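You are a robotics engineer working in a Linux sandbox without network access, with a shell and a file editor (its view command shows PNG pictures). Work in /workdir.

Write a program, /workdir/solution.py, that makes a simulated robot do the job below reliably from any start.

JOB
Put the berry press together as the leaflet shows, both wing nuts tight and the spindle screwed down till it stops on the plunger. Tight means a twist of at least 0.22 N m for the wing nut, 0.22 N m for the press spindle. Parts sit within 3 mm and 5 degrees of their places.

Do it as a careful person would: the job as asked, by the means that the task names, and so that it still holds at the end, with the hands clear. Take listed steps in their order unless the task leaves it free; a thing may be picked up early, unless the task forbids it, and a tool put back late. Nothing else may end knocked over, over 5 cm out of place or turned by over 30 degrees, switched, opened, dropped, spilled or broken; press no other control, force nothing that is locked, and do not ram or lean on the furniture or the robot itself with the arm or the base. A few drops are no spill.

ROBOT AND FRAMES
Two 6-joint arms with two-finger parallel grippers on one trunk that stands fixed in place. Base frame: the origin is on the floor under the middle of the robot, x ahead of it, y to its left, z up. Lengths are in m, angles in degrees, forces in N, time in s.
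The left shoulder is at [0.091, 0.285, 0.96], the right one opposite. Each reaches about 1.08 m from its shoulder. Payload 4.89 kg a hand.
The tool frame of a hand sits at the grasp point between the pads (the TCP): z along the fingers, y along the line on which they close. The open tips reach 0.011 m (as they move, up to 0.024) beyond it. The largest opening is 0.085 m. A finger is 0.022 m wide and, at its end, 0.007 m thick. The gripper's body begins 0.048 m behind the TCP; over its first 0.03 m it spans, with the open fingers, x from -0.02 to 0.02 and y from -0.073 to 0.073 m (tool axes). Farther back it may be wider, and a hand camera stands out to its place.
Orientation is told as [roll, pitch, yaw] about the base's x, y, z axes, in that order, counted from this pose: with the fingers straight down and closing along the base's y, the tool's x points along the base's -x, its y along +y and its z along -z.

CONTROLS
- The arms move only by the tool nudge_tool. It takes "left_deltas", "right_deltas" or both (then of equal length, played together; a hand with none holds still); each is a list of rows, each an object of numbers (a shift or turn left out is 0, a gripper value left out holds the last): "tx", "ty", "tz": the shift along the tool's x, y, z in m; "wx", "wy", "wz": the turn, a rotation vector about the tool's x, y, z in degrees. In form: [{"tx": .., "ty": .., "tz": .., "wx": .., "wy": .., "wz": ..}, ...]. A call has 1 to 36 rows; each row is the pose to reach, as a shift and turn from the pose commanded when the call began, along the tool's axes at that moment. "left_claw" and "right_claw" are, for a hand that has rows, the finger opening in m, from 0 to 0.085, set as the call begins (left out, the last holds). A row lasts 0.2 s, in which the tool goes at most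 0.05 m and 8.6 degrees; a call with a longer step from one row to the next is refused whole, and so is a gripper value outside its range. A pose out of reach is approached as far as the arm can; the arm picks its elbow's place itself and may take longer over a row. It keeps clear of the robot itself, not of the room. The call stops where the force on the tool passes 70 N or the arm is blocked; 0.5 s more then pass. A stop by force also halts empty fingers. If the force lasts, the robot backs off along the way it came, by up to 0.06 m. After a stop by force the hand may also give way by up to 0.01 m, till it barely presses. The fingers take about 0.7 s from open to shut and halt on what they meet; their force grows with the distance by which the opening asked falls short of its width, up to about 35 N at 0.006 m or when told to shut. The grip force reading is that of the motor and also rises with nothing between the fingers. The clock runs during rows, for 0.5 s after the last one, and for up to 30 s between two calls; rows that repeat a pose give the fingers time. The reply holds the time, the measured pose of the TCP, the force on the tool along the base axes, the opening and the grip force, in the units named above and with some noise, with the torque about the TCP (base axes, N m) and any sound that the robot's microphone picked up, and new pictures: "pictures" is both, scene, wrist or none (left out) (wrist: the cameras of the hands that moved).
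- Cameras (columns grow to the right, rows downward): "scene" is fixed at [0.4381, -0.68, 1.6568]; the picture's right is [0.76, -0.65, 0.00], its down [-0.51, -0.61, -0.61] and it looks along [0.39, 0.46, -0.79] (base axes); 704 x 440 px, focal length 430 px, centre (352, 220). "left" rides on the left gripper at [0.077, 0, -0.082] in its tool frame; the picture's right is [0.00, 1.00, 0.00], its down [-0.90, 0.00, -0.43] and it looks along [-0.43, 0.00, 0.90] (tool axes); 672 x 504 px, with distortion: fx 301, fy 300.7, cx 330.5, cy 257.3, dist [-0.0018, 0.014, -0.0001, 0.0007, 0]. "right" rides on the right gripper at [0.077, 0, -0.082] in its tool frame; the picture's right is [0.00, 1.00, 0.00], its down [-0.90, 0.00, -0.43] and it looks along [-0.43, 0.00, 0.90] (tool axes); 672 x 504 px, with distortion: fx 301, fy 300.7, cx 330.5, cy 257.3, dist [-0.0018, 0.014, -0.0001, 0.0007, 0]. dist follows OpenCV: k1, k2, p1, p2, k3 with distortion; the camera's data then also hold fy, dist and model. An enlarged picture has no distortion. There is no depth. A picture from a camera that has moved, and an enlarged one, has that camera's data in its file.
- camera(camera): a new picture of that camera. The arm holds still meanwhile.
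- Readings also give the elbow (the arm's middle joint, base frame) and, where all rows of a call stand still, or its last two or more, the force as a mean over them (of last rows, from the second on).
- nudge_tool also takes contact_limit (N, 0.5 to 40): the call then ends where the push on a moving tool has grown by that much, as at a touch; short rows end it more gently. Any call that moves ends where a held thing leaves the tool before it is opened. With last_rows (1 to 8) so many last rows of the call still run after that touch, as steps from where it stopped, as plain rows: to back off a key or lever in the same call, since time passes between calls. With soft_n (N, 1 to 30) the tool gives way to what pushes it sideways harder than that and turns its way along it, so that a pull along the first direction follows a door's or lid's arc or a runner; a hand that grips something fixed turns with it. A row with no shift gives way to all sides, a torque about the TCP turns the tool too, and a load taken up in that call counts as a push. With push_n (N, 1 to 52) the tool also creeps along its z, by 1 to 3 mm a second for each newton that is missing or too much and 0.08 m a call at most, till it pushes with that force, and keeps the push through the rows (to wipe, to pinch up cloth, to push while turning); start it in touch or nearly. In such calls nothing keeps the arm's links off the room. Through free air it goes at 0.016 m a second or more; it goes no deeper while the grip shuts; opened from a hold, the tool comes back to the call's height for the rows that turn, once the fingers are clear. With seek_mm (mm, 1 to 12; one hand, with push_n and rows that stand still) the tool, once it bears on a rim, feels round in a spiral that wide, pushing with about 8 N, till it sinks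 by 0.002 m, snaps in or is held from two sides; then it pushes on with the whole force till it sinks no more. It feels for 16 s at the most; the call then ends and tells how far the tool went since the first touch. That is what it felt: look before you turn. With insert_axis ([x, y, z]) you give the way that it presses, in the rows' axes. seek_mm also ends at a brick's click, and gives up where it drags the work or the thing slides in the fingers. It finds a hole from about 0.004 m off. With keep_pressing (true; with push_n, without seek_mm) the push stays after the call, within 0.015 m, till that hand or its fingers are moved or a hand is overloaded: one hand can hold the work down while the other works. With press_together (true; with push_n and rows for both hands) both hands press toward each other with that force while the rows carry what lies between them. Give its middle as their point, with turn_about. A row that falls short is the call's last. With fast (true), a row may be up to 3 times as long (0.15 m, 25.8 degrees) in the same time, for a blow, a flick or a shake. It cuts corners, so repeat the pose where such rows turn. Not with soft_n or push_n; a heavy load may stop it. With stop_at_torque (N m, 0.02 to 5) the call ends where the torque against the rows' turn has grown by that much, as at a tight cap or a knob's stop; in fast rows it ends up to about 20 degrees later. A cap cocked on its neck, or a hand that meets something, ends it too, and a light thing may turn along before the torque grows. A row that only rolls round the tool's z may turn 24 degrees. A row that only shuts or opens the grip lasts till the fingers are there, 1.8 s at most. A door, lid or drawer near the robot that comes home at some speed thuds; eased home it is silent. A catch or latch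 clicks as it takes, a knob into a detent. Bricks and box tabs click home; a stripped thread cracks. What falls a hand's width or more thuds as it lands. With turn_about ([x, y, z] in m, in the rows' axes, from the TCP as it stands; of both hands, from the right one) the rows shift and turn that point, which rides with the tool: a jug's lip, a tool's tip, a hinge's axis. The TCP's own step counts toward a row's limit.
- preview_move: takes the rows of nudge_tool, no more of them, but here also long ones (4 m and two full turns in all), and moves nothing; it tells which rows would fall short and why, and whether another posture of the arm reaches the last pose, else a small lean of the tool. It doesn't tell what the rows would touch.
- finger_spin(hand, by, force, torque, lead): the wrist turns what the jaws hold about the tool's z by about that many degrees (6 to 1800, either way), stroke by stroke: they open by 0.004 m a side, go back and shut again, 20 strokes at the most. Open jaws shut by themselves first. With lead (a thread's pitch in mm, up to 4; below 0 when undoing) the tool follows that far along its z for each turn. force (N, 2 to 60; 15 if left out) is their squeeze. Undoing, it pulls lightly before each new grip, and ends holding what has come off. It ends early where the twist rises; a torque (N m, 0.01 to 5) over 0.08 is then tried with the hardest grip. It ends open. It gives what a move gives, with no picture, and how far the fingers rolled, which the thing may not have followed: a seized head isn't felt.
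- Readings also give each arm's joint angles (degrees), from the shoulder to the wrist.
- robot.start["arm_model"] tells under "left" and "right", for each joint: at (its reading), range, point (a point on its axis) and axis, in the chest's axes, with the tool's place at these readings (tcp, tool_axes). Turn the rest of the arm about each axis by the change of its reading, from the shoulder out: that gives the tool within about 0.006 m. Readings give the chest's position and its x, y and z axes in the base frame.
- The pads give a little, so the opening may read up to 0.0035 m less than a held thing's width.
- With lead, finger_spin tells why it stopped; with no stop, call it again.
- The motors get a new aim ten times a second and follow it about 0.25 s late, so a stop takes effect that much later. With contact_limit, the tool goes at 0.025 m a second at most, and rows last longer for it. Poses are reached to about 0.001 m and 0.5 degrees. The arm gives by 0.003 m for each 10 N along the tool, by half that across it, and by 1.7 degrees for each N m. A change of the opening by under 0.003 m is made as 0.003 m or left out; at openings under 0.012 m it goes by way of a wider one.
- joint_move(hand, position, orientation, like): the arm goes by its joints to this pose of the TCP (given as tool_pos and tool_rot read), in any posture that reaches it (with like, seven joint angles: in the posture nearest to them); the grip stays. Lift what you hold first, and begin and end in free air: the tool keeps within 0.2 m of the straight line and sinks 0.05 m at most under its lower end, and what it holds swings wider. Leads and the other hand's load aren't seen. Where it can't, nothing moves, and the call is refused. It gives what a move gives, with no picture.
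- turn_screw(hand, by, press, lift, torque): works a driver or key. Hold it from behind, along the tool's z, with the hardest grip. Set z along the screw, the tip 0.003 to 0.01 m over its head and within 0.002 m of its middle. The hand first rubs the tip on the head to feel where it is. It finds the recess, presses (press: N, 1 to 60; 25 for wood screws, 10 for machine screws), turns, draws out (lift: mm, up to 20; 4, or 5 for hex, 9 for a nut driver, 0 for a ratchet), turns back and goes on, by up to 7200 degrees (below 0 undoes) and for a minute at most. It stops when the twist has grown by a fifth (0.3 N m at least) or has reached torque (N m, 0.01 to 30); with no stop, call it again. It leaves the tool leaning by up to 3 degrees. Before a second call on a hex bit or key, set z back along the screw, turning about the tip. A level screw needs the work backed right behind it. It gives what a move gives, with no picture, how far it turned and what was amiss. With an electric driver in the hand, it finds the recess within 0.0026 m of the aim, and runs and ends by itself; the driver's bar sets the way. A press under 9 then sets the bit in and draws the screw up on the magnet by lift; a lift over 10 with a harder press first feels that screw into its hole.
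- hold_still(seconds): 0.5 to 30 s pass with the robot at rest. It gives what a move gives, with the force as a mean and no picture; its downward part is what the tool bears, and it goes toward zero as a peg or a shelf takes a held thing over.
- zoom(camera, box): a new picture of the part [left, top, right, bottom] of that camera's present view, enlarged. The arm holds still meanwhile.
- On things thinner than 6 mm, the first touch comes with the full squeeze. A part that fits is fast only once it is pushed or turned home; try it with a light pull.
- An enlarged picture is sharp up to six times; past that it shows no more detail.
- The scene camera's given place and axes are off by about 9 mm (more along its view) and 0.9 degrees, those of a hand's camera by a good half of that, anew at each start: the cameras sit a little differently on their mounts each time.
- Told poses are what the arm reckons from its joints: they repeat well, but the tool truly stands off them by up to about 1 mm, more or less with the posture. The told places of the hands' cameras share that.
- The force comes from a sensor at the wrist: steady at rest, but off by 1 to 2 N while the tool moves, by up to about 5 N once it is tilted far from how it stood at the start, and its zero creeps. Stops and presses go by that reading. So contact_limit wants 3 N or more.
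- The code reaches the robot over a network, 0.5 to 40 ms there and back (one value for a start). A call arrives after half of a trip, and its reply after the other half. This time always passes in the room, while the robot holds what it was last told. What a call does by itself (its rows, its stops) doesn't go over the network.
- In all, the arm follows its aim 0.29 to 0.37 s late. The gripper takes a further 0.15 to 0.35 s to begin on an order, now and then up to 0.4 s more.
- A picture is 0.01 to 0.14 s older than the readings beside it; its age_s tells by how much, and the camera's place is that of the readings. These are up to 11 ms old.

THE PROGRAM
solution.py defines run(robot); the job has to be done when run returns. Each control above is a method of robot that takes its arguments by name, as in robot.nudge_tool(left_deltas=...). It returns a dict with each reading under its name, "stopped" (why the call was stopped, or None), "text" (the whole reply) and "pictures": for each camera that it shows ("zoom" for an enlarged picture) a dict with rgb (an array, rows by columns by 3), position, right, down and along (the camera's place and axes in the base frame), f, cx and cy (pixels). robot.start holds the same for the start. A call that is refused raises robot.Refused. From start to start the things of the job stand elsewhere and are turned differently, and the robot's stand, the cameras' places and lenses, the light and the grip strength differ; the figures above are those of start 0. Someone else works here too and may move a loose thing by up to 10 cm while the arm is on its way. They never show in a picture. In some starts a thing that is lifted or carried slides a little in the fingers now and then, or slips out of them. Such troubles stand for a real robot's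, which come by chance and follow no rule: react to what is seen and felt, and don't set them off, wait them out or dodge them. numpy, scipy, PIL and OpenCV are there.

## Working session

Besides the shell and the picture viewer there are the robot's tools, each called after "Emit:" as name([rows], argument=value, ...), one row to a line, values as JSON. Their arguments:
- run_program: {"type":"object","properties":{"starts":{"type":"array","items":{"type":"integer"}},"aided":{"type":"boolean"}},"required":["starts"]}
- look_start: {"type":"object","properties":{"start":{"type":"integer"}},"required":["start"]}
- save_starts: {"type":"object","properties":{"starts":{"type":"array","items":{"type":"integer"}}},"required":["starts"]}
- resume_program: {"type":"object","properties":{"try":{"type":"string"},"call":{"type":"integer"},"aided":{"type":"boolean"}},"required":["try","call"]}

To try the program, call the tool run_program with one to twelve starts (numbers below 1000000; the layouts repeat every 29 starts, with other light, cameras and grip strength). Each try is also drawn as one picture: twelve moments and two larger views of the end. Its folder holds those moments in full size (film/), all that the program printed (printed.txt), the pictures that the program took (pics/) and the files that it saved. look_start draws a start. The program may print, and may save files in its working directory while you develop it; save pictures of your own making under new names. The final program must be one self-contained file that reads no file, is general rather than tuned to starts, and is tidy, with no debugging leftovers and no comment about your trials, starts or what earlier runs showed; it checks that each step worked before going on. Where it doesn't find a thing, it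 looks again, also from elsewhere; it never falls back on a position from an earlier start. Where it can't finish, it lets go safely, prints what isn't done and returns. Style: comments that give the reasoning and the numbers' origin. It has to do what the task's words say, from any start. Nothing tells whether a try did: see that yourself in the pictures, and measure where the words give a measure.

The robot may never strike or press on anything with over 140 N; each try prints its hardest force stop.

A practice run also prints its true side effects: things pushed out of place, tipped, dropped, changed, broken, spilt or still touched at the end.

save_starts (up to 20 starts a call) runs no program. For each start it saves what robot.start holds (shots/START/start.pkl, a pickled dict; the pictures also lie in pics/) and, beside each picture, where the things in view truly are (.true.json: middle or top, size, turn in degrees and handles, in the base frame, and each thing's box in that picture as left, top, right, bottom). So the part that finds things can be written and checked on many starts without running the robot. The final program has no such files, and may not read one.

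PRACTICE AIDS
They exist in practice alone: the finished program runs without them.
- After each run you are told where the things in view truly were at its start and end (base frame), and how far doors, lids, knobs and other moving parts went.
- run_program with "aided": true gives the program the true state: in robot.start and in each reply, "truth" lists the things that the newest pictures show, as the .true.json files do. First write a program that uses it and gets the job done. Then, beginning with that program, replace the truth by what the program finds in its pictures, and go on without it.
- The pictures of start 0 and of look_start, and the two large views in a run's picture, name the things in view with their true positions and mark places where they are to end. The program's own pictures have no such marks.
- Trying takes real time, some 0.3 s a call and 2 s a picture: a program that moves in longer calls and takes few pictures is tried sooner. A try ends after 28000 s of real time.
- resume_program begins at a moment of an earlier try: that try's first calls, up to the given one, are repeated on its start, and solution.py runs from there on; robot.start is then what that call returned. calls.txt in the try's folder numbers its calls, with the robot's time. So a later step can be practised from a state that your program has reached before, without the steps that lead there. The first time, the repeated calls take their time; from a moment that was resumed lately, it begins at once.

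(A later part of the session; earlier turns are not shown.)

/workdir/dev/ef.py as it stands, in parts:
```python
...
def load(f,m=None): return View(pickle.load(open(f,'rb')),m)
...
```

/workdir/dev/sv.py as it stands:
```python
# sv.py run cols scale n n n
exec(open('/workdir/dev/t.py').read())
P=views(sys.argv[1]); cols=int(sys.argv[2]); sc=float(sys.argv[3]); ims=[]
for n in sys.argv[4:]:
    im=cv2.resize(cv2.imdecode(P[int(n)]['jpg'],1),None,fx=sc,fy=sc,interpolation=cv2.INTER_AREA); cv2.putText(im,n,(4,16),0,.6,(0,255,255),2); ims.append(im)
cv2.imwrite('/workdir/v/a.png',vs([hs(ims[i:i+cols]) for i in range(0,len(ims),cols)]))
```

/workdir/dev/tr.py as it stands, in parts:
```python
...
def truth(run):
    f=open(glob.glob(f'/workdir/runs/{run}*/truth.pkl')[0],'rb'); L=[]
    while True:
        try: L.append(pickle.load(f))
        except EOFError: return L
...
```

View /workdir/v/a.png

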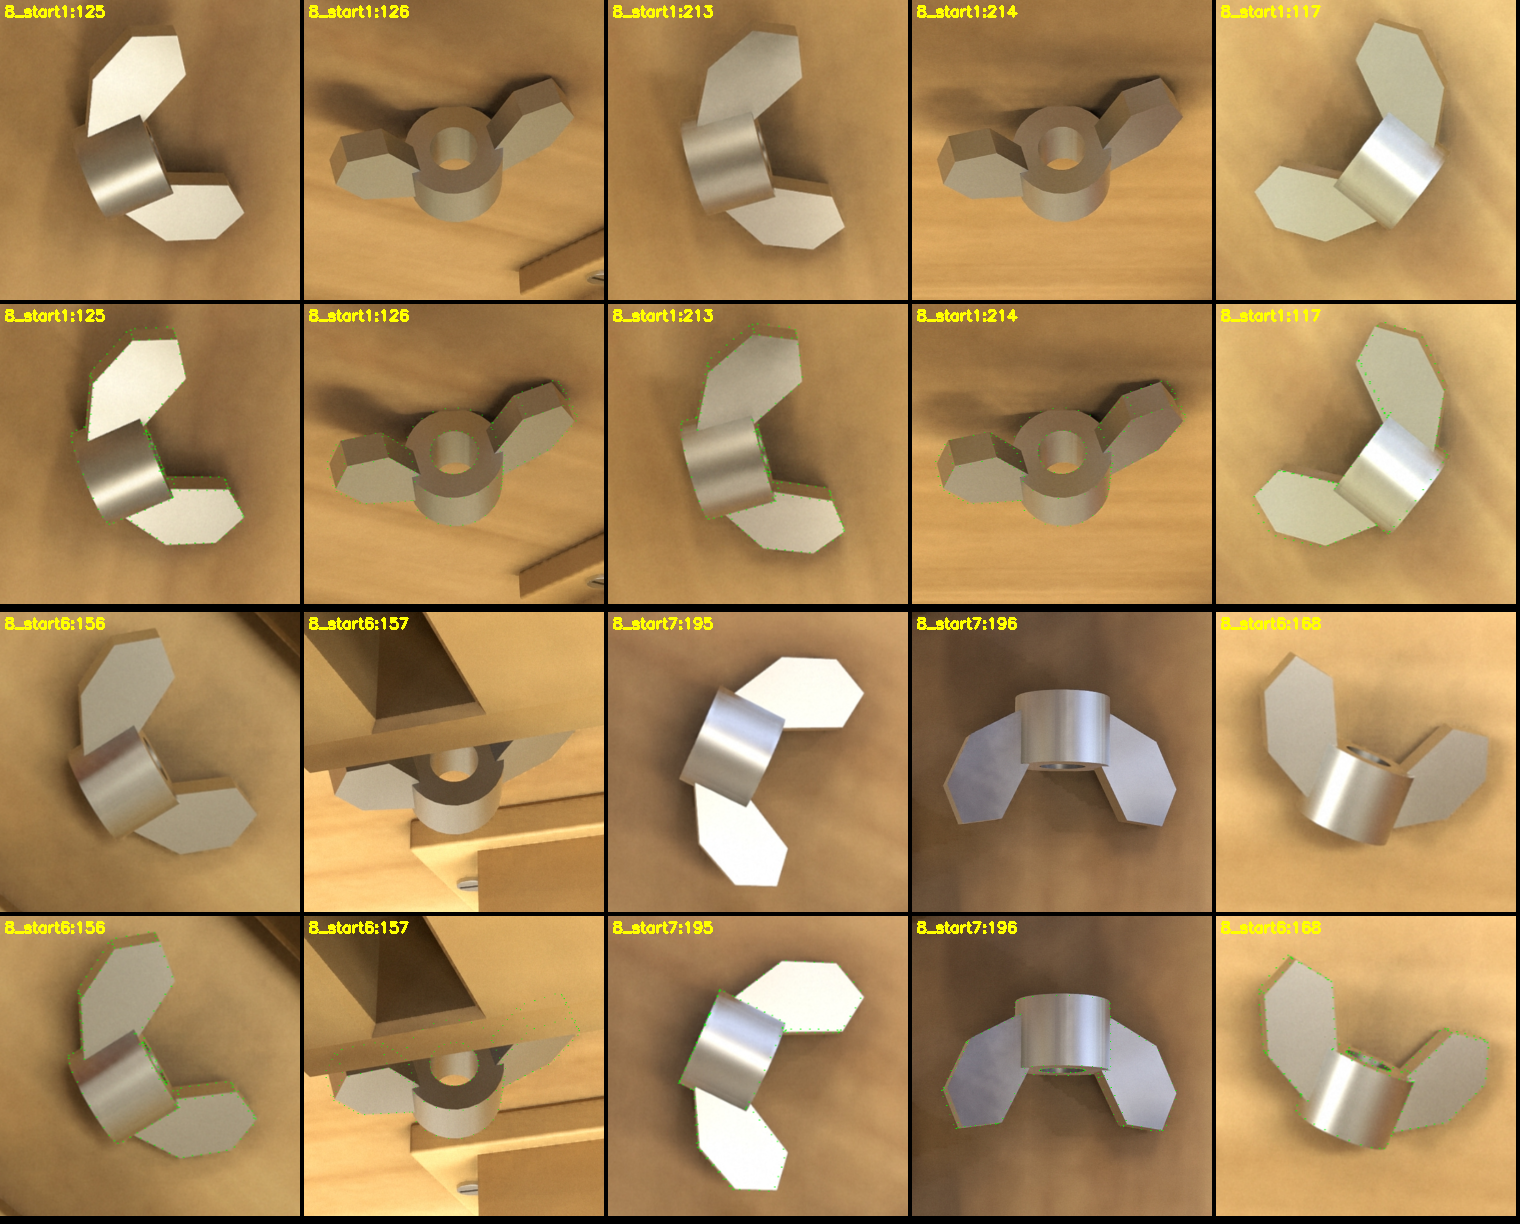

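```bash
cd /workdir; python dev/sv.py 028_start7 4 0.5 119 120 121 122 125 126 127 137; grep -B3 -A2 "^MISHAP.*call 348 " runs/028_start7/log.txt | sed 's/  */ /g' | cut -c1-150; grep -h -B3 "^in hand stave.* 0.0 0.0" runs/028*/log.txt | sed 's/  */ /g' | cut -c1-150 | head -8; python - <<'EOF'
import pickle
f=open('/workdir/runs/028_start7/truth.pkl','rb'); last=None
while True:
    try: n,p,T=pickle.load(f)
    except EOFError: break
    for t in T:
        if 'cross' in t['name'] and 340<n<560 and t['centre']!=last: print(n,p,t['centre'],t['yaw'],t['tilt']); last=t['centre']
EOF
```

```text
in hand crossbar 115 [-0.2 -0.2 1.3 -0. -0.2 -0. ] 0.82
 way 17 4.13 [ 875. -623. 785.] [ 807. -606. 990.] [ 779. -196. 990.] [ 779. -196. 985.]
 r #348 t585 [ 794.5 -433.8 989.6] err [ 15.9 -237.5 4.8] [ -0.2 -0.1 -33.1] F [-0.6 0. 0.2] Tz 0.000 w 0.0 the held thing left the tool 
MISHAP the crossbar 0 call 348 the right arm was stopped: stopped in row 14 (right hand): the held thing left the tool; the commanded pose is now the 
 r #349 t587 [ 794.4 -433.9 989.5] err [-0.1 -0.1 -0.1] [-0.1 -0.1 0. ] F [0. 0. 0.] Tz 0.000 w 40.0 c40 
 r #350 t588 [ 794.5 -434.2 1029.4] err [-0. -0.3 -0.2] [-0.1 -0.1 -0. ] F [ 0. 0.5 -0.2] Tz 0.000 w 40.0 
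in hand stave 0 43 [-0.1 0.2 0.5 -0.1 -0.4 -0.1] 0.92
 way 87 3.03 [700. 59. 876.] [ 671. -108. 876.] [ 671. -108. 906.] [ 654. -184. 906.] [ 672. -268. 906.] [ 740. -251. 931.] [ 808. -234. 909.]
 r #97 t190 [ 807.7 -233.8 907.5] err [ 0.1 0.1 -1.1] [ 0.1 -0.2 -0.1] F [-0.5 0. -0.2] Tz 0.010 w 22.1 
in hand stave 0 44 [0. 0. 0. 0. 0. 0.] 0.0 0.0 0.0 0.0 0.0
--
in hand stave 0 43 [ 0. -0.7 0.5 -0.6 -0.3 -0.2] 0.83
 way 34 2.60 [752. 10. 875.] [692. -27. 930.] [ 717. -206. 930.] [ 717. -206. 907.]
 r #97 t200 [ 716.6 -205.9 906.6] err [-0. 0.1 -0.7] [0.3 0.1 0.1] F [-0.8 -0.2 0.3] Tz 0.010 w 22.0 
341 114 [0.874, -0.623, 0.753] 102.0 0
346 115 [0.874, -0.623, 0.773] 102.0 0
348 116 [0.797, -0.498, 0.753] 113.0 0
402 138 [0.797, -0.498, 0.773] 113.0 0
404 139 [0.761, -0.189, 0.97] 157.0 1
406 140 [0.762, -0.19, 0.972] 157.0 2
407 140 [0.762, -0.19, 0.973] 157.0 3
408 140 [0.762, -0.189, 0.965] 157.0 2
409 140 [0.763, -0.189, 0.968] 157.0 2
410 140 [0.764, -0.19, 0.968] 157.0 2
411 140 [0.764, -0.19, 0.965] 157.0 2
412 140 [0.764, -0.19, 0.968] 157.0 2
413 140 [0.761, -0.19, 0.968] 157.0 1
414 140 [0.761, -0.189, 0.965] 157.0 1
415 140 [0.761, -0.19, 0.968] 157.0 1
416 140 [0.762, -0.188, 0.968] 157.0 2
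417 140 [0.763, -0.188, 0.965] 157.0 1
418 140 [0.763, -0.188, 0.968] 157.0 1
419 140 [0.762, -0.19, 0.968] 157.0 1
420 140 [0.762, -0.191, 0.968] 157.0 1
421 140 [0.762, -0.191, 0.965] 157.0 1
422 140 [0.762, -0.191, 0.968] 157.0 1
423 140 [0.761, -0.188, 0.968] 157.0 1
424 140 [0.761, -0.189, 0.968] 157.0 1
425 140 [0.762, -0.188, 0.965] 157.0 1
426 140 [0.762, -0.188, 0.968] 157.0 1
427 140 [0.762, -0.191, 0.968] 157.0 1
428 140 [0.763, -0.191, 0.968] 157.0 1
429 140 [0.763, -0.19, 0.965] 157.0 1
430 140 [0.763, -0.19, 0.968] 157.0 1
431 140 [0.764, -0.188, 0.968] 157.0 1
432 140 [0.764, -0.188, 0.965] 157.0 1
433 140 [0.764, -0.188, 0.968] 157.0 1
434 140 [0.76, -0.191, 0.968] 157.0 1
435 140 [0.76, -0.191, 0.965] 157.0 1
436 140 [0.76, -0.191, 0.968] 157.0 1
437 140 [0.762, -0.187, 0.968] 157.0 1
438 140 [0.762, -0.187, 0.965] 157.0 1
439 140 [0.762, -0.187, 0.968] 157.0 1
440 140 [0.762, -0.191, 0.968] 157.0 1
442 140 [0.762, -0.192, 0.965] 157.0 1
443 140 [0.762, -0.192, 0.968] 157.0 1
444 140 [0.759, -0.189, 0.968] 157.0 1
445 140 [0.759, -0.188, 0.965] 157.0 1
446 140 [0.76, -0.188, 0.968] 157.0 1
447 140 [0.765, -0.191, 0.967] 157.0 1
448 140 [0.765, -0.191, 0.965] 157.0 1
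449 140 [0.762, -0.189, 0.973] 157.0 1
450 140 [0.799, -0.498, 0.776] 114.0 1
451 140 [0.799, -0.498, 0.775] 114.0 1
452 141 [0.798, -0.498, 0.777] 113.0 0
453 141 [0.798, -0.499, 0.754] 113.0 0
454 141 [0.798, -0.499, 0.753] 113.0 0
514 168 [0.818, -0.595, 0.753] 113.0 0
556 185 [0.818, -0.595, 0.773] 114.0 0
558 186 [0.779, -0.196, 0.972] 157.0 1
```

View /workdir/v/a.png

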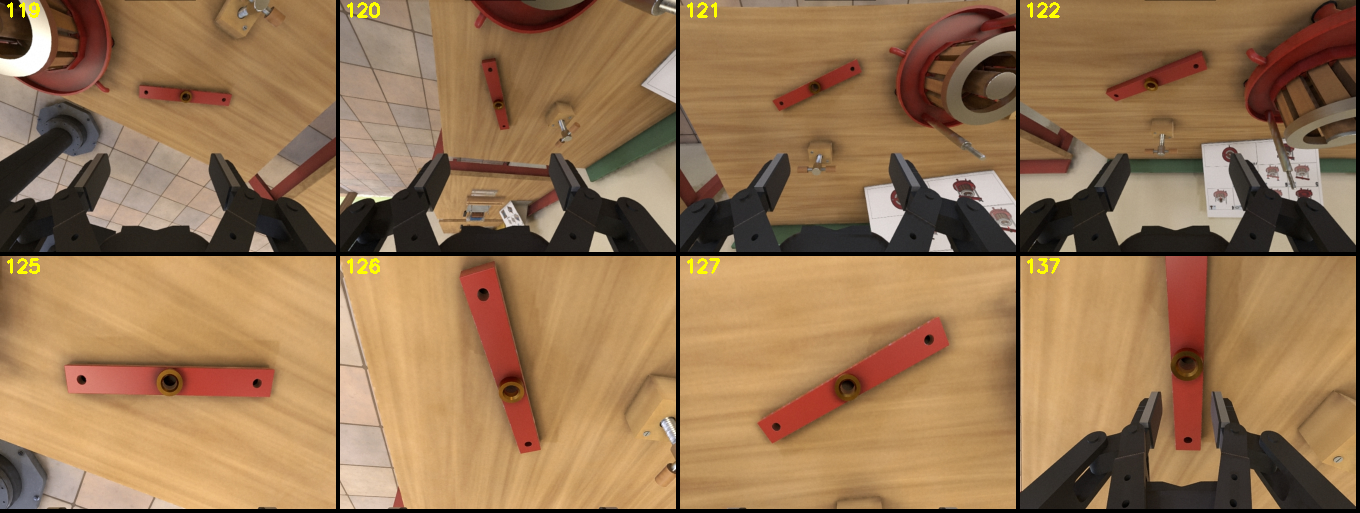

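```bash
cd /workdir; cp -r src src_b3; wc -l src/*; cat src/p1*.py src/p2*.py
```

```text
    40 src/p0_dev.py
   242 src/p1_geo.py
    78 src/p2_parts.py
   193 src/p3_view.py
   192 src/p4_map.py
   189 src/p5_arm.py
   242 src/p6_bench.py
   538 src/p7_hand.py
   352 src/p8_job.py
  2066 total
"""Assembles the berry press in the leaflet's order: staves, top hoop, plunger, crossbar, wing nuts, spindle.

All parts are found with the hand cameras: first by colour, then by fitting a solid model of the part to its
edges. The right hand builds; the left hand brings it what lies beyond its reach. Units are m, N and degrees.
"""
from collections import namedtuple
from contextlib import suppress
from functools import lru_cache, partial
from itertools import islice, product
from operator import itemgetter

import cv2
import numpy as np
from scipy.optimize import least_squares
from scipy.sparse.csgraph import dijkstra
from scipy.spatial.transform import Rotation

MM = 0.001
X, Y, UP = np.eye(3)
first = itemgetter(0)


class Trouble(Exception):
    """A step has failed; it is tried again once the hand is empty and the scene has been looked at afresh."""


# ------------------------------------------------------------------------------------------------ poses and solids

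def unit(v):
    return v / (np.linalg.norm(v, axis=-1, keepdims=True) + 1e-12)


def cross(a, b):
    """For two single vectors this is many times quicker than numpy's."""
    return np.array([a[1] * b[2] - a[2] * b[1], a[2] * b[0] - a[0] * b[2], a[0] * b[1] - a[1] * b[0]])


def wrap(angle, period=360.0):
    return (angle + period / 2) % period - period / 2


def pose(at=(0, 0, 0), turn=(0, 0, 0)):
    """A 4 x 4 pose from a place and a rotation vector or matrix."""
    T = np.eye(4)
    T[:3, :3] = turn if np.ndim(turn) == 2 else Rotation.from_rotvec(turn, degrees=True).as_matrix()
    T[:3, 3] = at
    return T


def spin(angle):
    return pose(turn=angle * UP)


def shifted(T, by):
    return pose(T[:3, 3] + by, T[:3, :3])


def inv(T):
    return pose(-T[:3, :3].T @ T[:3, 3], T[:3, :3].T)


def carry(T, points):
    return np.asarray(points) @ T[:3, :3].T + T[:3, 3]


def rotvec(T):
    return Rotation.from_matrix(T[:3, :3]).as_rotvec(degrees=True)


def bearing(v):
    return np.degrees(np.arctan2(v[1], v[0]))


def toward(angle):
    return np.array([np.cos(np.radians(angle)), np.sin(np.radians(angle)), 0.0])


def angle_between(a, b):
    return np.degrees(np.arccos(np.clip(unit(a) @ unit(b), -1, 1)))


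def flat_distance(a, b):
    return np.linalg.norm(np.asarray(a)[..., :2] - np.asarray(b)[..., :2], axis=-1)


def upright(T):
    return pose(T[:3, 3], bearing(T[:3, 0]) * UP)


def backed(T, by=40 * MM):
    return T @ pose([0, 0, -by])


def all_round(T, step=30):
    return [T @ spin(a) for a in range(0, 360, step)]


def lattice(low, high, cell):
    return np.stack(np.meshgrid(*(np.arange(a, b, cell) for a, b in zip(low, high)), indexing='ij'), -1)


DOWN = pose(turn=180 * Y)                                   # the tool at roll, pitch and yaw 0
ALONG_X = pose(turn=np.array([Y, UP, X]).T)                 # lays a prism along x; its outline is then (y, z)
ALONG_Y = pose(turn=np.array([X, UP, -Y]).T)                # lays a prism along y; its outline is then (x, z)


class Solid:
    """A convex prism, given in mm. It yields the edges that a camera sees, hides what is behind it and is an obstacle.

    With `taper` its top is smaller than its foot by these factors. A bore only lends its two rims to the picture;
    `hole` is the radius about the z axis within which it is empty.
    """

    def __init__(self, outline, low, high, place=np.eye(4), bore=False, taper=1.0, hole=0.0):
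        flat = np.array(outline, float) * MM
        sides = np.roll(flat, -1, 0) - flat
        if sides[0, 0] * sides[1, 1] < sides[0, 1] * sides[1, 0]:
            flat = flat[::-1]
        n = len(flat)
        foot, top = np.c_[flat, np.full(n, low * MM)], np.c_[flat * taper, np.full(n, high * MM)]
        normals = np.vstack([unit(np.cross(np.roll(foot, -1, 0) - foot, top - foot) / MM ** 2), -UP, UP])
        edges = []                                          # rows: point, direction, the two faces, is it a crease
        for i in range(n):
            j = (i + 1) % n
            lines = [(foot[i], foot[j], n, 1), (top[i], top[j], n + 1, 1)]
            for a, b, other, crease in lines + ([] if bore else [(foot[j], top[j], j, n < 12)]):
                count = int(np.clip(np.linalg.norm(b - a) / (1.5 * MM), 1, 14 + np.linalg.norm(b - a) / (12 * MM)))
                edges += [np.r_[a + (b - a) * (k + .5) / count, unit(b - a), i, other, crease] for k in range(count)]
        edges = np.array(edges)
        self.bore, self.hole = bore, hole * MM
        self.corners = carry(place, np.vstack([foot, top]))
        self.normals = normals @ place[:3, :3].T
        self.offsets = (self.corners @ self.normals.T).max(0)
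        self.points, self.tangents = carry(place, edges[:, :3]), edges[:, 3:6] @ place[:3, :3].T
        self.faces, self.crease = edges[:, 6:8].astype(int), edges[:, 8] > 0
        self.low, self.high = self.corners.min(0), self.corners.max(0)

    def edges(self, eye):
        """Points and directions of the creases and the outline that face the eye."""
        front = (self.normals @ eye - self.offsets > 0)[self.faces]
        keep = front[:, 1] if self.bore else np.where(self.crease, front.any(1), front[:, 0] != front[:, 1])
        return self.points[keep], self.tangents[keep]

    def hides(self, points, eye, grow):
        """Whether the line from each point to the eye passes through the solid, grown by `grow`."""
        start = points @ self.normals.T - self.offsets - grow
        end = self.normals @ eye - self.offsets - grow
        cut = start / np.where(abs(start - end) < 1e-12, 1e-12, start - end)
        enter = np.where(start > 0, np.where(end > 0, 2.0, cut), 0.0).max(1)
        leave = np.where((start <= 0) & (end > 0), cut, 1.0).min(1)
        if self.hole:                                       # the line is farthest from the axis at one of its ends
            ends = [points + share[:, None] * (eye - points) for share in (enter, leave)]
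            return (enter < leave) & (np.maximum(*(np.hypot(p[:, 0], p[:, 1]) for p in ends)) > self.hole - grow)
        return enter < leave

    def gap(self, points):
        gaps = (self.normals @ points.T - self.offsets[:, None]).max(0)
        return np.maximum(gaps, self.hole - np.hypot(points[:, 0], points[:, 1])) if self.hole else gaps


def block(x, y, z, **more):
    """A box; a single number is a full size about zero, a pair a range."""
    (x0, x1), (y0, y1), (z0, z1) = (r if np.ndim(r) else (-r / 2, r / 2) for r in (x, y, z))
    return Solid([(x0, y0), (x1, y0), (x1, y1), (x0, y1)], z0, z1, **more)


def rod(radius, low, high, x=0.0, **more):
    count = 24 if radius < 10 else 48 if radius < 50 else 72
    a = np.arange(count) * 2 * np.pi / count
    return Solid(np.c_[x + radius * np.cos(a), radius * np.sin(a)], low, high, **more)


def corners_of(solids):
    return np.vstack([solid.corners for solid in solids])


@lru_cache(maxsize=None)
def ball_round(*solids):
    corners = corners_of(solids)
    middle = (corners.min(0) + corners.max(0)) / 2
    return middle, np.linalg.norm(corners - middle, axis=1).max()


def middle_of(solids):
    return ball_round(*solids)[0]


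def radius_of(solids):
    return ball_round(*solids)[1]


def turned_over(solids, T):
    return T @ pose(middle_of(solids), 180 * X) @ pose(-middle_of(solids))


def within(solids, points):
    return np.any([solid.gap(points) < -0.5 * MM for solid in solids if not solid.bore], 0)


def filling(solids, count):
    """So many points spread through some solids."""
    corners = corners_of(solids)
    points = np.random.default_rng(0).uniform(corners.min(0), corners.max(0), (50 * count, 3))
    return points[within(solids, points)][:count]


def skin(solids, spacing=5 * MM):
    """Points all over some solids, for clearance checks."""
    points = []
    for solid in solids:
        grid = lattice(solid.low + MM, solid.high, 2 * spacing).reshape(-1, 3)
        points += [solid.corners, solid.points, grid[abs(solid.gap(grid) + spacing) < spacing]]
    points = np.vstack(points)
    return points[np.unique(np.round(points / spacing), axis=0, return_index=True)[1]]


def hidden(points, eye, things, grow):
    """Which points lie behind any of the things, given as pairs of solids and pose."""
    out = np.zeros(len(points), bool)
    for solids, T in things:
        local, local_eye = carry(inv(T), points), carry(inv(T), eye)
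        for solid in solids:
            if not solid.bore:
                out |= solid.hides(local, local_eye, grow)
    return out


def least_gap(points, radii, things):
    """The smallest gap between some balls and the things; gaps over 30 mm all count the same."""
    least, radii = 30 * MM, np.broadcast_to(radii, len(points))
    points = np.ascontiguousarray(points.T)                 # a row for each coordinate is far quicker here
    for solids, T in things:
        middle, radius = ball_round(*solids)
        offsets = points - carry(T, middle)[:, None]
        near = np.flatnonzero((offsets * offsets).sum(0) < (radii + (radius + max(least, 0))) ** 2)
        local, sizes = T[:3, :3].T @ offsets[:, near] + middle[:, None], radii[near]
        for solid in solids if len(near) else ():
            close = np.maximum(solid.low[:, None] - local, local - solid.high[:, None]).max(0) < sizes + least
            if close.any() and not solid.bore:
                least = min(least, (solid.gap(local[:, close].T) - sizes[close]).min())
    return least

# ------------------------------------------------------------------------------------------------ the parts
# Sizes in mm, triangulated from hand camera pictures. A part's frame lies in the middle of its underside.

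POST_X = 97                         # the posts, and the crossbar's holes, from the middle
RING_TOP, PAN_FLOOR, SHOULDER, POST_TOP = 62, 40, 180, 209          # heights over the table
PAN_RADIUS, SOCKET_RADIUS = 118, 56.6
RACK_FLOOR, RACK_TOP, SLOT_PITCH = 8, 26, 38
STAVE_LENGTH, HOOP_HEIGHT, PLUNGER_HEIGHT, SPINDLE_LENGTH = 100, 15, 116, 96
BAR_HEIGHT, BOSS_TOP = 14, 26
NUT_RADIUS, NUT_SPAN, WING_TIP = 9, 44, 16.8

WING = [(8, 2.5), (17.9, 7.8), (22, 16.8), (19.3, 23.5), (12, 22.6), (7.7, 13.5)]
POSTS = [rod(r, low, high, x=side * POST_X) for side in (1, -1)
         for r, low, high in ((8, PAN_FLOOR, SHOULDER), (4, SHOULDER, POST_TOP))]
POST_END = [rod(4, SHOULDER + BAR_HEIGHT, POST_TOP - 1.5), rod(4, POST_TOP - 1.5, POST_TOP, taper=0.75)]
PAN = [rod(PAN_RADIUS, 0, PAN_FLOOR), block(20, (-148, -110), (10, 50)), rod(PAN_RADIUS, PAN_FLOOR, 57, hole=112),
       rod(70, PAN_FLOOR, RING_TOP, hole=46)] + POSTS
PAN_INSIDE = [rod(108, PAN_FLOOR, 57)]
RACK = [block(5 * SLOT_PITCH + 39, 40, (0, RACK_TOP)), block(5 * SLOT_PITCH + 68, 50, (0, RACK_FLOOR))]
HOOP = [rod(69, 0, HOOP_HEIGHT, hole=46), rod(46, 0, HOOP_HEIGHT, bore=True)]
PLUNGER = [rod(43.6, 0, 15.5), rod(18.8, 15.5, PLUNGER_HEIGHT - 5), rod(19.9, PLUNGER_HEIGHT - 5, PLUNGER_HEIGHT)]
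BAR = [block(228, 30, (0, BAR_HEIGHT)), rod(14, BAR_HEIGHT, BOSS_TOP)] + \
      [rod(5, 0, BAR_HEIGHT, x=side * POST_X, bore=True) for side in (1, -1)]
NUT = [rod(NUT_RADIUS, 0, 12.6), rod(4.3, 0, 12.6, bore=True)] + \
      [Solid(np.array(WING) * [side, 1], -2.5, 2.5, place=ALONG_Y) for side in (1, -1)]
NUT_LYING = pose([0, 12 * MM, NUT_RADIUS * MM], 90 * X)     # on its barrel, with its middle over the origin
HANDLE = pose([0, 0, (SPINDLE_LENGTH - 9) * MM]) @ ALONG_X
SPINDLE = [rod(5.5, 0, 33), rod(6.5, 33, SPINDLE_LENGTH - 22.5), rod(11, SPINDLE_LENGTH - 22.5, SPINDLE_LENGTH),
           rod(4.4, -22, 22, place=HANDLE), rod(7.5, 22, 46, place=HANDLE), rod(7.5, -46, -22, place=HANDLE)]
SPINDLE_FOOT = 9                    # the spindle's tip over the table as it stands in its block
SPINDLE_BLOCK = [block(52, 52, (0, 45))]


def stave(place=np.eye(4)):
    """Both ends are chamfered alike, so either may be the foot."""
    return [block(8, 18, (0, 3), place=place, taper=(12 / 8, 22 / 18)),
            block(12, 22, (3, STAVE_LENGTH - 3), place=place),
            block(12, 22, (STAVE_LENGTH - 3, STAVE_LENGTH), place=place, taper=(8 / 12, 18 / 22))]


def slot(k):
    return pose([(k - 2.5) * SLOT_PITCH * MM, 0, RACK_FLOOR * MM])


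def socket(k):
    return spin(30 * k) @ pose([SOCKET_RADIUS * MM, 0, PAN_FLOOR * MM])


STAVE = stave()
SOLIDS = {'stave': STAVE, 'hoop': HOOP, 'plunger': PLUNGER, 'crossbar': BAR, 'wing nut': NUT, 'spindle': SPINDLE}
FULL_RACK = RACK + [solid for k in range(6) for solid in stave(slot(k))]


def kind_of(name):
    return name.rstrip(' 0123456789')


def tip_reach(opening):
    """How far the fingertips reach beyond the TCP: they swing on links of 57 mm."""
    return 24 * MM - 57 * MM * (1 - np.cos(np.arcsin(max(opening / 2 - 5 * MM, 0) / (57 * MM))))


@lru_cache(maxsize=None)
def gripper(opening_mm):
    """The hand in its tool frame: pads, pad carriers, links, palm, body, cable box and camera."""
    half, tip = opening_mm / 2, tip_reach(opening_mm * MM) / MM
    elbow = min(61 + half / 2, 74)
    solids = []
    for side in (1, -1):
        link = np.array([(half, tip - 38), (half + 14, tip - 38), (half + 27, tip - 44), (elbow, -64), (elbow, -76),
                         (6, -88)]) * [side, 1]
        solids += [block(22, sorted((side * half, side * (half + 7))), (tip - 38, tip)),
                   block(19, sorted((side * (half + 7), side * (half + 14))), (tip - 45, tip - 7)),
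                   Solid(cv2.convexHull(link.astype('f4'))[:, 0], -19, 19, place=ALONG_X)]
    return solids + [block(40, 86, (-100, -48)), rod(38, -190, -98), block((-56, -30), 36, (-124, -84)),
                     block((62, 101), 32, (-121, -85))]
```

```bash
cd /workdir; cat src/p3*.py src/p4*.py
```

```text
# ------------------------------------------------------------------------------------------------ seeing

MOUNT_DOUBT = [4 * MM, 4 * MM, 9 * MM, 0.6, 0.6, 0.6]       # how far a camera may sit off its told place


class View:
    """One picture of a hand camera, with the hand that shows in it."""

    def __init__(self, picture, hand, mount, wood=None):
        self.rgb, self.hand, self.wood = picture['rgb'], hand, wood
        axes = Rotation.from_matrix(np.array([picture[k] for k in ('right', 'down', 'along')]).T).as_matrix()
        self.told = pose(picture['position'], axes)
        self.focal = np.array([picture['f'], picture.get('fy', picture['f'])])
        self.centre = np.array([picture['cx'], picture['cy']]) - 0.5    # told from the pixel's corner
        self.lens = np.array(picture.get('dist', np.zeros(5)), float)
        # In logarithms, brightness and colour cast are mere offsets.
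        logs = np.log(cv2.GaussianBlur(self.rgb.astype('f4'), (0, 0), 0.9) + 6)
        self.colour = np.dstack([logs[..., 0] - logs[..., 1], logs[..., 1] - logs[..., 2], logs[..., 1]])
        self.remount(mount)

    def remount(self, mount):
        """Takes the camera's true seat (shift and turn in its own axes) into account."""
        self.pose = self.told @ pose(mount[:3], mount[3:])
        self.eye = self.pose[:3, 3]

    def pixels(self, points):
        local = (points - self.eye) @ self.pose[:3, :3]
        depth = np.maximum(local[..., 2], 1e-3)
        x, y = np.clip(local[..., 0] / depth, -3, 3), np.clip(local[..., 1] / depth, -3, 3)
        k1, k2, p1, p2, _ = self.lens
        r2 = x * x + y * y
        gain = 1 + k1 * r2 + k2 * r2 * r2
        return np.stack([x * gain + 2 * p1 * x * y + p2 * (r2 + 2 * x * x),
                         y * gain + 2 * p2 * x * y + p1 * (r2 + 2 * y * y)], -1) * self.focal + self.centre

    def inside(self, pixels):
        return ((pixels > 4) & (pixels < np.array(self.rgb.shape[1::-1]) - 5)).all(-1)

    def pixel_size(self, point):
        return np.linalg.norm(point - self.eye) / self.focal[0]

    def across(self, points, tangents):
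        """Where edges lie in the picture, and the direction across them."""
        at = self.pixels(points)
        along = unit(self.pixels(points + 1e-4 * tangents) - at)
        return at, np.stack([along[..., 1], -along[..., 0]], -1)

    def tone(self, name):
        """0 to 1 for each pixel: table, red paint, bare metal or oak, told by how its hue differs from the table's."""
        red, yellow = (self.colour[..., :2] - self.wood).transpose(2, 0, 1)
        ramp = lambda value, low, high: np.clip((value - low) / (high - low), 0, 1)
        if name == 'table':
            return ramp(-np.hypot(red, yellow / 1.8), -0.12, -0.06)
        if name == 'red':
            return ramp(red, 0.35, 0.55)
        if name == 'metal':
            return ramp(-yellow, 0.08, 0.18) * ramp(-red, -0.03, 0.04)
        return ramp(red - 0.3 * yellow, 0.025, 0.075) * ramp(yellow, -0.27, -0.17) * ramp(yellow / 2 - red, -0.3, -0.2)


def sample(image, pixels):
    pixels = pixels.astype('f4')
    return cv2.remap(image, pixels[..., 0], pixels[..., 1], cv2.INTER_LINEAR, borderMode=cv2.BORDER_REPLICATE)


def visible_edges(view, solids, T, others=()):
    """The edges of a part at pose T that show in a view, in the part's frame."""
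    eye = carry(inv(T), view.eye)
    points, tangents = (np.vstack(a) for a in zip(*(s.edges(eye) for s in solids)))
    keep = ~hidden(points + 0.5 * MM * unit(eye - points), eye, [(solids, np.eye(4))], -0.1 * MM)
    points, tangents = points[keep], tangents[keep]
    world = carry(T, points)
    keep = view.inside(view.pixels(world)) & ~hidden(world, view.eye, [view.hand, *others], 1 * MM)
    return points[keep], tangents[keep]


def contrast(change, signed):
    """The size of a step in colour across an edge; if `signed`, only a red that is brighter on its right counts."""
    return np.maximum(-change @ [1, 0, 1], 0) if signed else np.linalg.norm(change * [1.5, 1.5, 1], axis=-1)


def seek_edges(view, points, tangents, reach, signed):
    """Looks across each expected edge, `reach` pixels either way, for the clearest step in colour."""
    at, normal = view.across(points, tangents)
    along = np.stack([-normal[:, 1], normal[:, 0]], -1)
    steps = np.arange(-np.ceil(reach) - 1.5, np.ceil(reach) + 1.6, 0.5)
    line = at[:, None] + steps[:, None] * normal[:, None]
    profile = sum(sample(view.colour, line + k * along[:, None]) for k in (-2, 0, 2)) / 3
    slope = contrast(profile[:, 2:] - profile[:, :-2], signed)
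    steps = steps[1:-1]
    peak = (slope[:, 1:-1] >= slope[:, :-2]) & (slope[:, 1:-1] > slope[:, 2:])
    merit = np.where(peak, np.sqrt(slope[:, 1:-1]) * np.exp(-0.5 * (steps[1:-1] / reach) ** 2), 0)
    best, rows = merit.argmax(1) + 1, np.arange(len(at))
    before, top, after = (slope[rows, best + k] for k in (-1, 0, 1))
    offset = steps[best] + 0.25 * (before - after) / np.minimum(before - 2 * top + after, -1e-9)
    # The grain of the picture makes slopes of up to about 0.012 a pixel.
    return at + normal * offset[:, None], normal, (merit.max(1) > 0) & (top > 0.015)


def nudged(T, step, axes):
    """T shifted and turned about its own origin by six numbers that count along `axes`."""
    return pose(T[:3, 3] + axes @ step[:3], pose(turn=axes @ step[3:6])[:3, :3] @ T[:3, :3])


def fit_edges(views, edges_of, guess, doubt, axes=np.eye(3), reach=2 * MM, mount=None, signed=False):
    """Fits a pose to the pictures; `doubt` is how far each of its six numbers may be off (0: it is known).

    With `mount`, the camera's seat is fitted along with it. Gives the pose, the share of the expected edges that
    were found within a pixel of their place, and the seat.
    """
    doubt = np.r_[doubt, np.zeros(6) if mount is None else MOUNT_DOUBT]
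    free = np.flatnonzero(doubt)

    def unpack(z):
        step = np.zeros(12)
        step[free] = z * doubt[free]
        if mount is not None:
            for view in views:
                view.remount(mount + step[6:])
        return nudged(guess, step, axes), step[6:]

    def misses(z):
        T, _ = unpack(z)
        return np.concatenate([((view.pixels(carry(T, points)) - found) * normal).sum(1)
                               for view, points, found, normal in matches])

    z = np.zeros(len(free))
    for share in (1, 0.6, 0.35, 0.2, 0):
        T, _ = unpack(z)
        matches, weights, widths, expected = [], [], [], 0
        for view in views:
            points, tangents = edges_of(view, T)
            if len(points) < 10:
                continue
            size = view.pixel_size(carry(T, points.mean(0)))
            pixels = max(2.5, share * reach / size)
            found, normal, clear = seek_edges(view, carry(T, points), tangents @ T[:3, :3].T, pixels, signed)
            matches.append((view, points[clear], found[clear], normal[clear]))
            # Neighbouring points share their errors: a picture is worth some 30 readings, good to 0.15 mm each.
            weights += [30 / len(points) / max(0.15 * MM / size, 0.4) ** 2] * clear.sum()
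            widths += [pixels / 3] * clear.sum()
            expected += len(points)
        if len(weights) < 20:
            return guess, 0.0, mount
        miss = misses(z)
        slopes = np.array([(misses(z + 0.01 * e) - miss) / 0.01 for e in np.eye(len(z))]).T
        step = np.zeros(len(z))
        for _ in range(5):                                  # least squares that heed far-off points less and less
            weighted = slopes.T * weights / (1 + ((miss + slopes @ step) / widths) ** 2)
            step = -np.linalg.solve(weighted @ slopes + np.eye(len(z)), weighted @ miss + z)
        z = z + step
    quality = (abs(misses(z)) < 1.3).sum() / expected
    T, step = unpack(z)
    return T, quality, None if mount is None else mount + step


def scan_edges(views, edges_of, guesses, shifts, signed=False):
    """Tries each guess at each shift and gives the pose whose edges lie best on those of the pictures."""
    grid = np.linalg.norm(shifts[1] - shifts[0])
    scores = np.zeros((len(guesses), len(shifts)))
    for view in views:
        blur = max(0.8, 0.45 * grid / view.pixel_size(guesses[0][:3, 3]))
        soft = cv2.GaussianBlur(view.colour, (0, 0), blur)
        for i, T in enumerate(guesses):
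            points, tangents = edges_of(view, T)
            if len(points) < 10:
                continue
            pick = slice(None, None, 1 + len(points) // 250)
            points = carry(T, points[pick])
            _, normal = view.across(points, tangents[pick] @ T[:3, :3].T)
            at, span = view.pixels(points + shifts[:, None]), normal * 1.3 * blur
            step = contrast(sample(soft, at + span) - sample(soft, at - span), signed)
            scores[i] += (step / (step + 0.15)).mean(1)         # a faint edge counts nearly as much as a strong one
    i, j = np.unravel_index(scores.argmax(), scores.shape)
    return shifted(guesses[i], shifts[j])


def square(span, step, a=X, b=Y):
    ticks = np.arange(-round(span / step), round(span / step) + 1) * step
    return np.array([s * a + t * b for s in ticks for t in ticks])


def ring_edges(view, T, others=()):
    """The top edges of the pan's twelve-sided ring of sockets: the sharpest mark that the pan has."""
    lines = [((a, t * a, RING_TOP), side * Y) for a, side in ((46.15, 1), (48.3, -1), (64.95, 1), (68.1, -1))
             for t in np.linspace(-.2, .2, 5)]
    lines += [((r, side * 12.8, RING_TOP), -side * X) for r in (54, 57, 60) for side in (1, -1)]
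    points, tangents = (np.vstack([carry(spin(30 * k), a) for k in range(12)]) for a in zip(*lines))
    world = carry(T, points * MM)
    keep = view.inside(view.pixels(world)) & ~hidden(world, view.eye, [view.hand, *others], 1 * MM)
    return points[keep] * MM, tangents[keep]


# ------------------------------------------------------------------------------------------------ finding by colour

CELL = 2 * MM
MAP_X, MAP_Y = np.arange(0.50, 1.20, CELL), np.arange(-1.0, 0.70, CELL)     # all that the two arms can reach
MAP = np.stack(np.meshgrid(MAP_X, MAP_Y, [0.0], indexing='ij'), -1)[:, :, 0]


def cell_of(points):
    """The map's cell under each point, as a pair of indices."""
    cells = np.clip(((points - MAP[0, 0]) / CELL).round().astype(int)[..., :2], 0, np.array(MAP.shape[:2]) - 1)
    return cells[..., 0], cells[..., 1]


def open_share(view, things=()):
    """0 where a picture shows the hand or one of the things, else 1."""
    mask = np.ones(view.rgb.shape[:2], 'f4')
    for solids, T in (view.hand, *things):
        for solid in solids:
            corners = carry(T, solid.corners)
            if ((corners - view.eye) @ view.pose[:3, 2]).min() > -20 * MM:
                cv2.fillConvexPoly(mask, cv2.convexHull(view.pixels(corners).astype('i4')), 0)
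    return cv2.erode(mask, np.ones((9, 9)))


def wood_colour(views, table):
    """The table's hue to this camera: it is what most of the surface in reach shows."""
    hues = []
    for view in views:
        at = view.pixels(MAP[75:275:5, 125:725:5] + table * UP)
        hues.append(sample(view.colour, at)[view.inside(at) & (sample(open_share(view), at) > 0.5)][:, :2])
    hues = np.vstack(hues)
    return np.median(hues[(hues[:, 0] < 0.6) & (hues[:, 1] > 0.25)], 0)


def plan_view(views, tone, height, things=(), scant=0.001):
    """The tone that the views agree on at one height, as a map; things at other heights smear out.

    Steep views count most. Where they count little more than `scant` in all, the map fades.
    """
    total, weight = np.zeros(MAP.shape[:2], 'f4'), np.full(MAP.shape[:2], scant, 'f4')
    for view in views:
        at = view.pixels(MAP + height * UP)
        steep = -unit(MAP + height * UP - view.eye)[..., 2]
        share = view.inside(at) * sample(open_share(view, things), at) * steep ** 4
        total += share * sample(view.tone(tone), at)
        weight += share
    return total / weight


def stencil(look, yaw):
    """A filter that gives the mean tone on a shape less a multiple of that around it."""
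    ticks = np.arange(-look.size // 2, look.size // 2 + 1) * CELL / MM
    a, b = np.meshgrid(ticks, ticks, indexing='ij')
    c, s, _ = toward(yaw)
    x, y = c * a + s * b, c * b - s * a
    on, off = look.shape(x, y), look.surround(x, y) & ~look.shape(x, y)
    return (on / on.sum() - look.strict * off / off.sum()).astype('f4')


def disc(radius, hole=0.0):
    return lambda x, y: (np.hypot(x, y) <= radius) & (np.hypot(x, y) >= hole)


def best_match(chart, look, allowed=True):
    """Where a shape fits a map best: its score, and a pose at height 0."""
    best = (-1.0, np.eye(4))
    for yaw in look.yaws:
        scores = np.where(allowed, cv2.filter2D(chart, -1, stencil(look, yaw)), -1)
        cell = np.unravel_index(scores.argmax(), scores.shape)
        if scores[cell] > best[0]:
            best = (scores[cell], pose(MAP[cell], yaw * UP))
    return best


def stave_row(x, y):
    return (abs(x) < 3 * SLOT_PITCH) & (abs(x % SLOT_PITCH - SLOT_PITCH / 2) < 6) & (abs(y) < 11)


# How a part shows from above: its tone, the heights in mm at which that shows, its shape and its surround (tests of
# x and y in mm), the reach of both, the least score that counts, how much the tone counts against it in the surround
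# (more for small parts, which a corner of the leaflet would mimic), and the turns to try.
Look = namedtuple('Look', 'tone heights shape surround size least strict yaws', defaults=(1, [0]))
LOOKS = {
    'pan': Look('red', [55], disc(116), disc(135), 135, 0.35),
    'rack': Look('oak', [70, 100], stave_row, lambda x, y: (abs(x) < 140) & (abs(y) < 24), 145, 0.12,
                 yaws=range(84, 97, 2)),
    'crossbar': Look('red', [BAR_HEIGHT], lambda x, y: (abs(x) < 114) & (abs(y) < 15) & (np.hypot(x, y) > 14),
                     lambda x, y: (abs(x) < 130) & (abs(y) < 30), 135, 0.3, yaws=range(0, 180, 3)),
    'hoop': Look('metal', [HOOP_HEIGHT], disc(69, 46), disc(80, 35), 80, 0.3),
    'plunger': Look('metal', [PLUNGER_HEIGHT], disc(20), disc(34), 35, 0.25),
    'spindle': Look('metal', [SPINDLE_FOOT + SPINDLE_LENGTH], disc(11), disc(30), 30, 0.1, strict=2),
    'wing nut': Look('metal', [NUT_RADIUS + 3], disc(17), disc(40), 40, 0.1, strict=2.5),
}


def spot(views, name, table, allowed=True, things=()):
    """The rough pose of a part that stands on the table, or None; what the known things cover is left out."""
    look = LOOKS[name]
    chart = np.mean([plan_view(views, look.tone, table + h * MM, things, 0.15) for h in look.heights], 0)
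    score, T = best_match(chart.astype('f4'), look, allowed)
    spot.score = score  #dev
    return shifted(T, table * UP) if score > look.least else None




def postures(kind, rough):
    """The poses in which a part that was set down may be resting where it was spotted."""
    if kind == 'wing nut':
        # On its barrel, with the wings level or with one of them on the table (17.5 degrees); or standing.
        lying = [rough @ spin(yaw) @ NUT_LYING @ spin(roll) for yaw in range(0, 360, 12) for roll in (0, 17.5, -17.5)]
        return lying + [rough @ spin(yaw) for yaw in range(0, 180, 10)]
    if kind == 'spindle':
        return [shifted(rough, SPINDLE_FOOT * MM * UP) @ spin(yaw) for yaw in range(90, 270, 6)]
    return [rough @ spin(yaw) for yaw in ((0, -2, 2) if kind == 'crossbar' else (0,))]


# ------------------------------------------------------------------------------------------------ fallen parts

TONES = {'stave': {'oak'}, 'hoop': {'metal', 'oak'}, 'plunger': {'oak', 'metal'}, 'crossbar': {'red'},
         'wing nut': {'metal'}, 'spindle': {'metal', 'oak'}, 'pan': {'red'}, 'leaflet': {'metal', 'oak', 'red'}}


def likely_poses(solids, grid, score, count):
    """Unlike poses at which a part fills the best scores of a grid, each with its merit, the best first.

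    Of many random poses the best 400 are bettered by ever smaller random steps.
    """
    random, cell = np.random.default_rng(0), grid[1, 0, 0, 0] - grid[0, 0, 0, 0]
    middle, size = middle_of(solids), radius_of(solids)
    body, padded = filling(solids, 120) - middle, np.pad(score, 1, constant_values=-1)

    def merit(turns, places, points=body):
        cells = (places[:, None] + points @ turns.transpose(0, 2, 1) - grid[0, 0, 0]) / cell + 1.5
        cells = np.clip(cells.astype(int), 0, np.array(padded.shape) - 1)
        # Seen from above, a part seems to reach higher than it does; so of two equal poses the lower one wins.
        return padded[tuple(cells.T)].mean(0) - (places[:, 2] - grid[0, 0, 0, 2])

    chances = np.maximum(score.ravel(), 0).astype(float) ** 2 + 1e-12
    turns = Rotation.from_quat(random.normal(size=(60000, 4))).as_matrix()
    places = grid.reshape(-1, 3)[random.choice(len(chances), len(turns), p=chances / chances.sum())]
    places = places - np.einsum('nij,nj->ni', turns, random.choice(body, len(turns)))
    best = merit(turns, places, body[:30]).argsort()[-400:]
    turns, places = turns[best], places[best]
    merits = merit(turns, places)
    for step in np.geomspace(size / 4, cell / 4, 250):
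        jog = random.normal(0, step, (2, *places.shape)) * random.random((2, len(places), 1))
        tried = turns @ Rotation.from_rotvec(1.5 * jog[0] / size).as_matrix(), places + jog[1]
        new = merit(*tried)
        better = new > merits
        turns[better], places[better], merits[better] = tried[0][better], tried[1][better], new[better]
    found = []
    for k in merits.argsort()[::-1]:
        T = pose(places[k], turns[k])
        if len(found) < count and all(abs(carry(T, body) - carry(S, body)).max() > size / 6 for _, S in found):
            found.append((merits[k], T))
    return [(worth, T @ pose(-middle)) for worth, T in found]


def best_fit(views, solids, guesses, things, table):
    """Fits guesses at a part's pose to the edges, then variants of the best one; gives a quality and a pose."""
    random, size, body = np.random.default_rng(0), radius_of(solids), filling(solids, 200)
    centre = pose(body.mean(0))                             # turning about it keeps shift and turn apart
    ball = carry(guesses[0], middle_of(solids) + lattice([-size] * 3, [1.1 * size] * 3, size / 4).reshape(-1, 3))
    before = {view: [thing for thing in things if hidden(ball, view.eye, [thing], 5 * MM).any()] for view in views}
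    # Quarter turns after which the part covers much of itself: the colours alone can't tell those poses apart.
    twins = [centre @ pose(turn=R) @ inv(centre) for R in Rotation.create_group('O').as_matrix()]
    twins = [T for T in twins if within(solids, carry(T, body)).mean() > 0.4]

    def edges_of(view, T):
        points, tangents = visible_edges(view, solids, T @ inv(centre), before[view])
        return points - centre[:3, 3], tangents

    def fit(guess):
        T = guess @ centre
        for shift, turn in ((4 * MM, 10), (2 * MM, 5)):
            T, quality, _ = fit_edges(views, edges_of, T, [shift] * 3 + [turn] * 3, reach=shift)
        shown, T = sum(len(edges_of(view, T)[0]) for view in views), T @ inv(centre)
        shown /= 1 + sum(len(visible_edges(view, solids, T)[0]) for view in views)
        sunk = table - carry(T, corners_of(solids))[:, 2].min()
        # Few edges fit by chance more easily, no part lies in the table, and most land the right way up.
        return quality * shown ** 0.25 - 0.03 * max(sunk / MM - 2, 0) + 0.02 * T[2, 2], T

    best = max(map(fit, guesses), key=first)
    for _ in range(3):
        jogs = [pose(random.normal(0, size / 8, 3), random.normal(0, 12, 3)) for _ in range(16)]
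        variants = twins + [centre @ jog @ inv(centre) for jog in jogs]
        last, best = best, max([best] + [fit(best[1] @ T) for T in variants], key=first)
        if best[0] < last[0] + 0.02 and best[0] > 0.5:
            break
    return best
```

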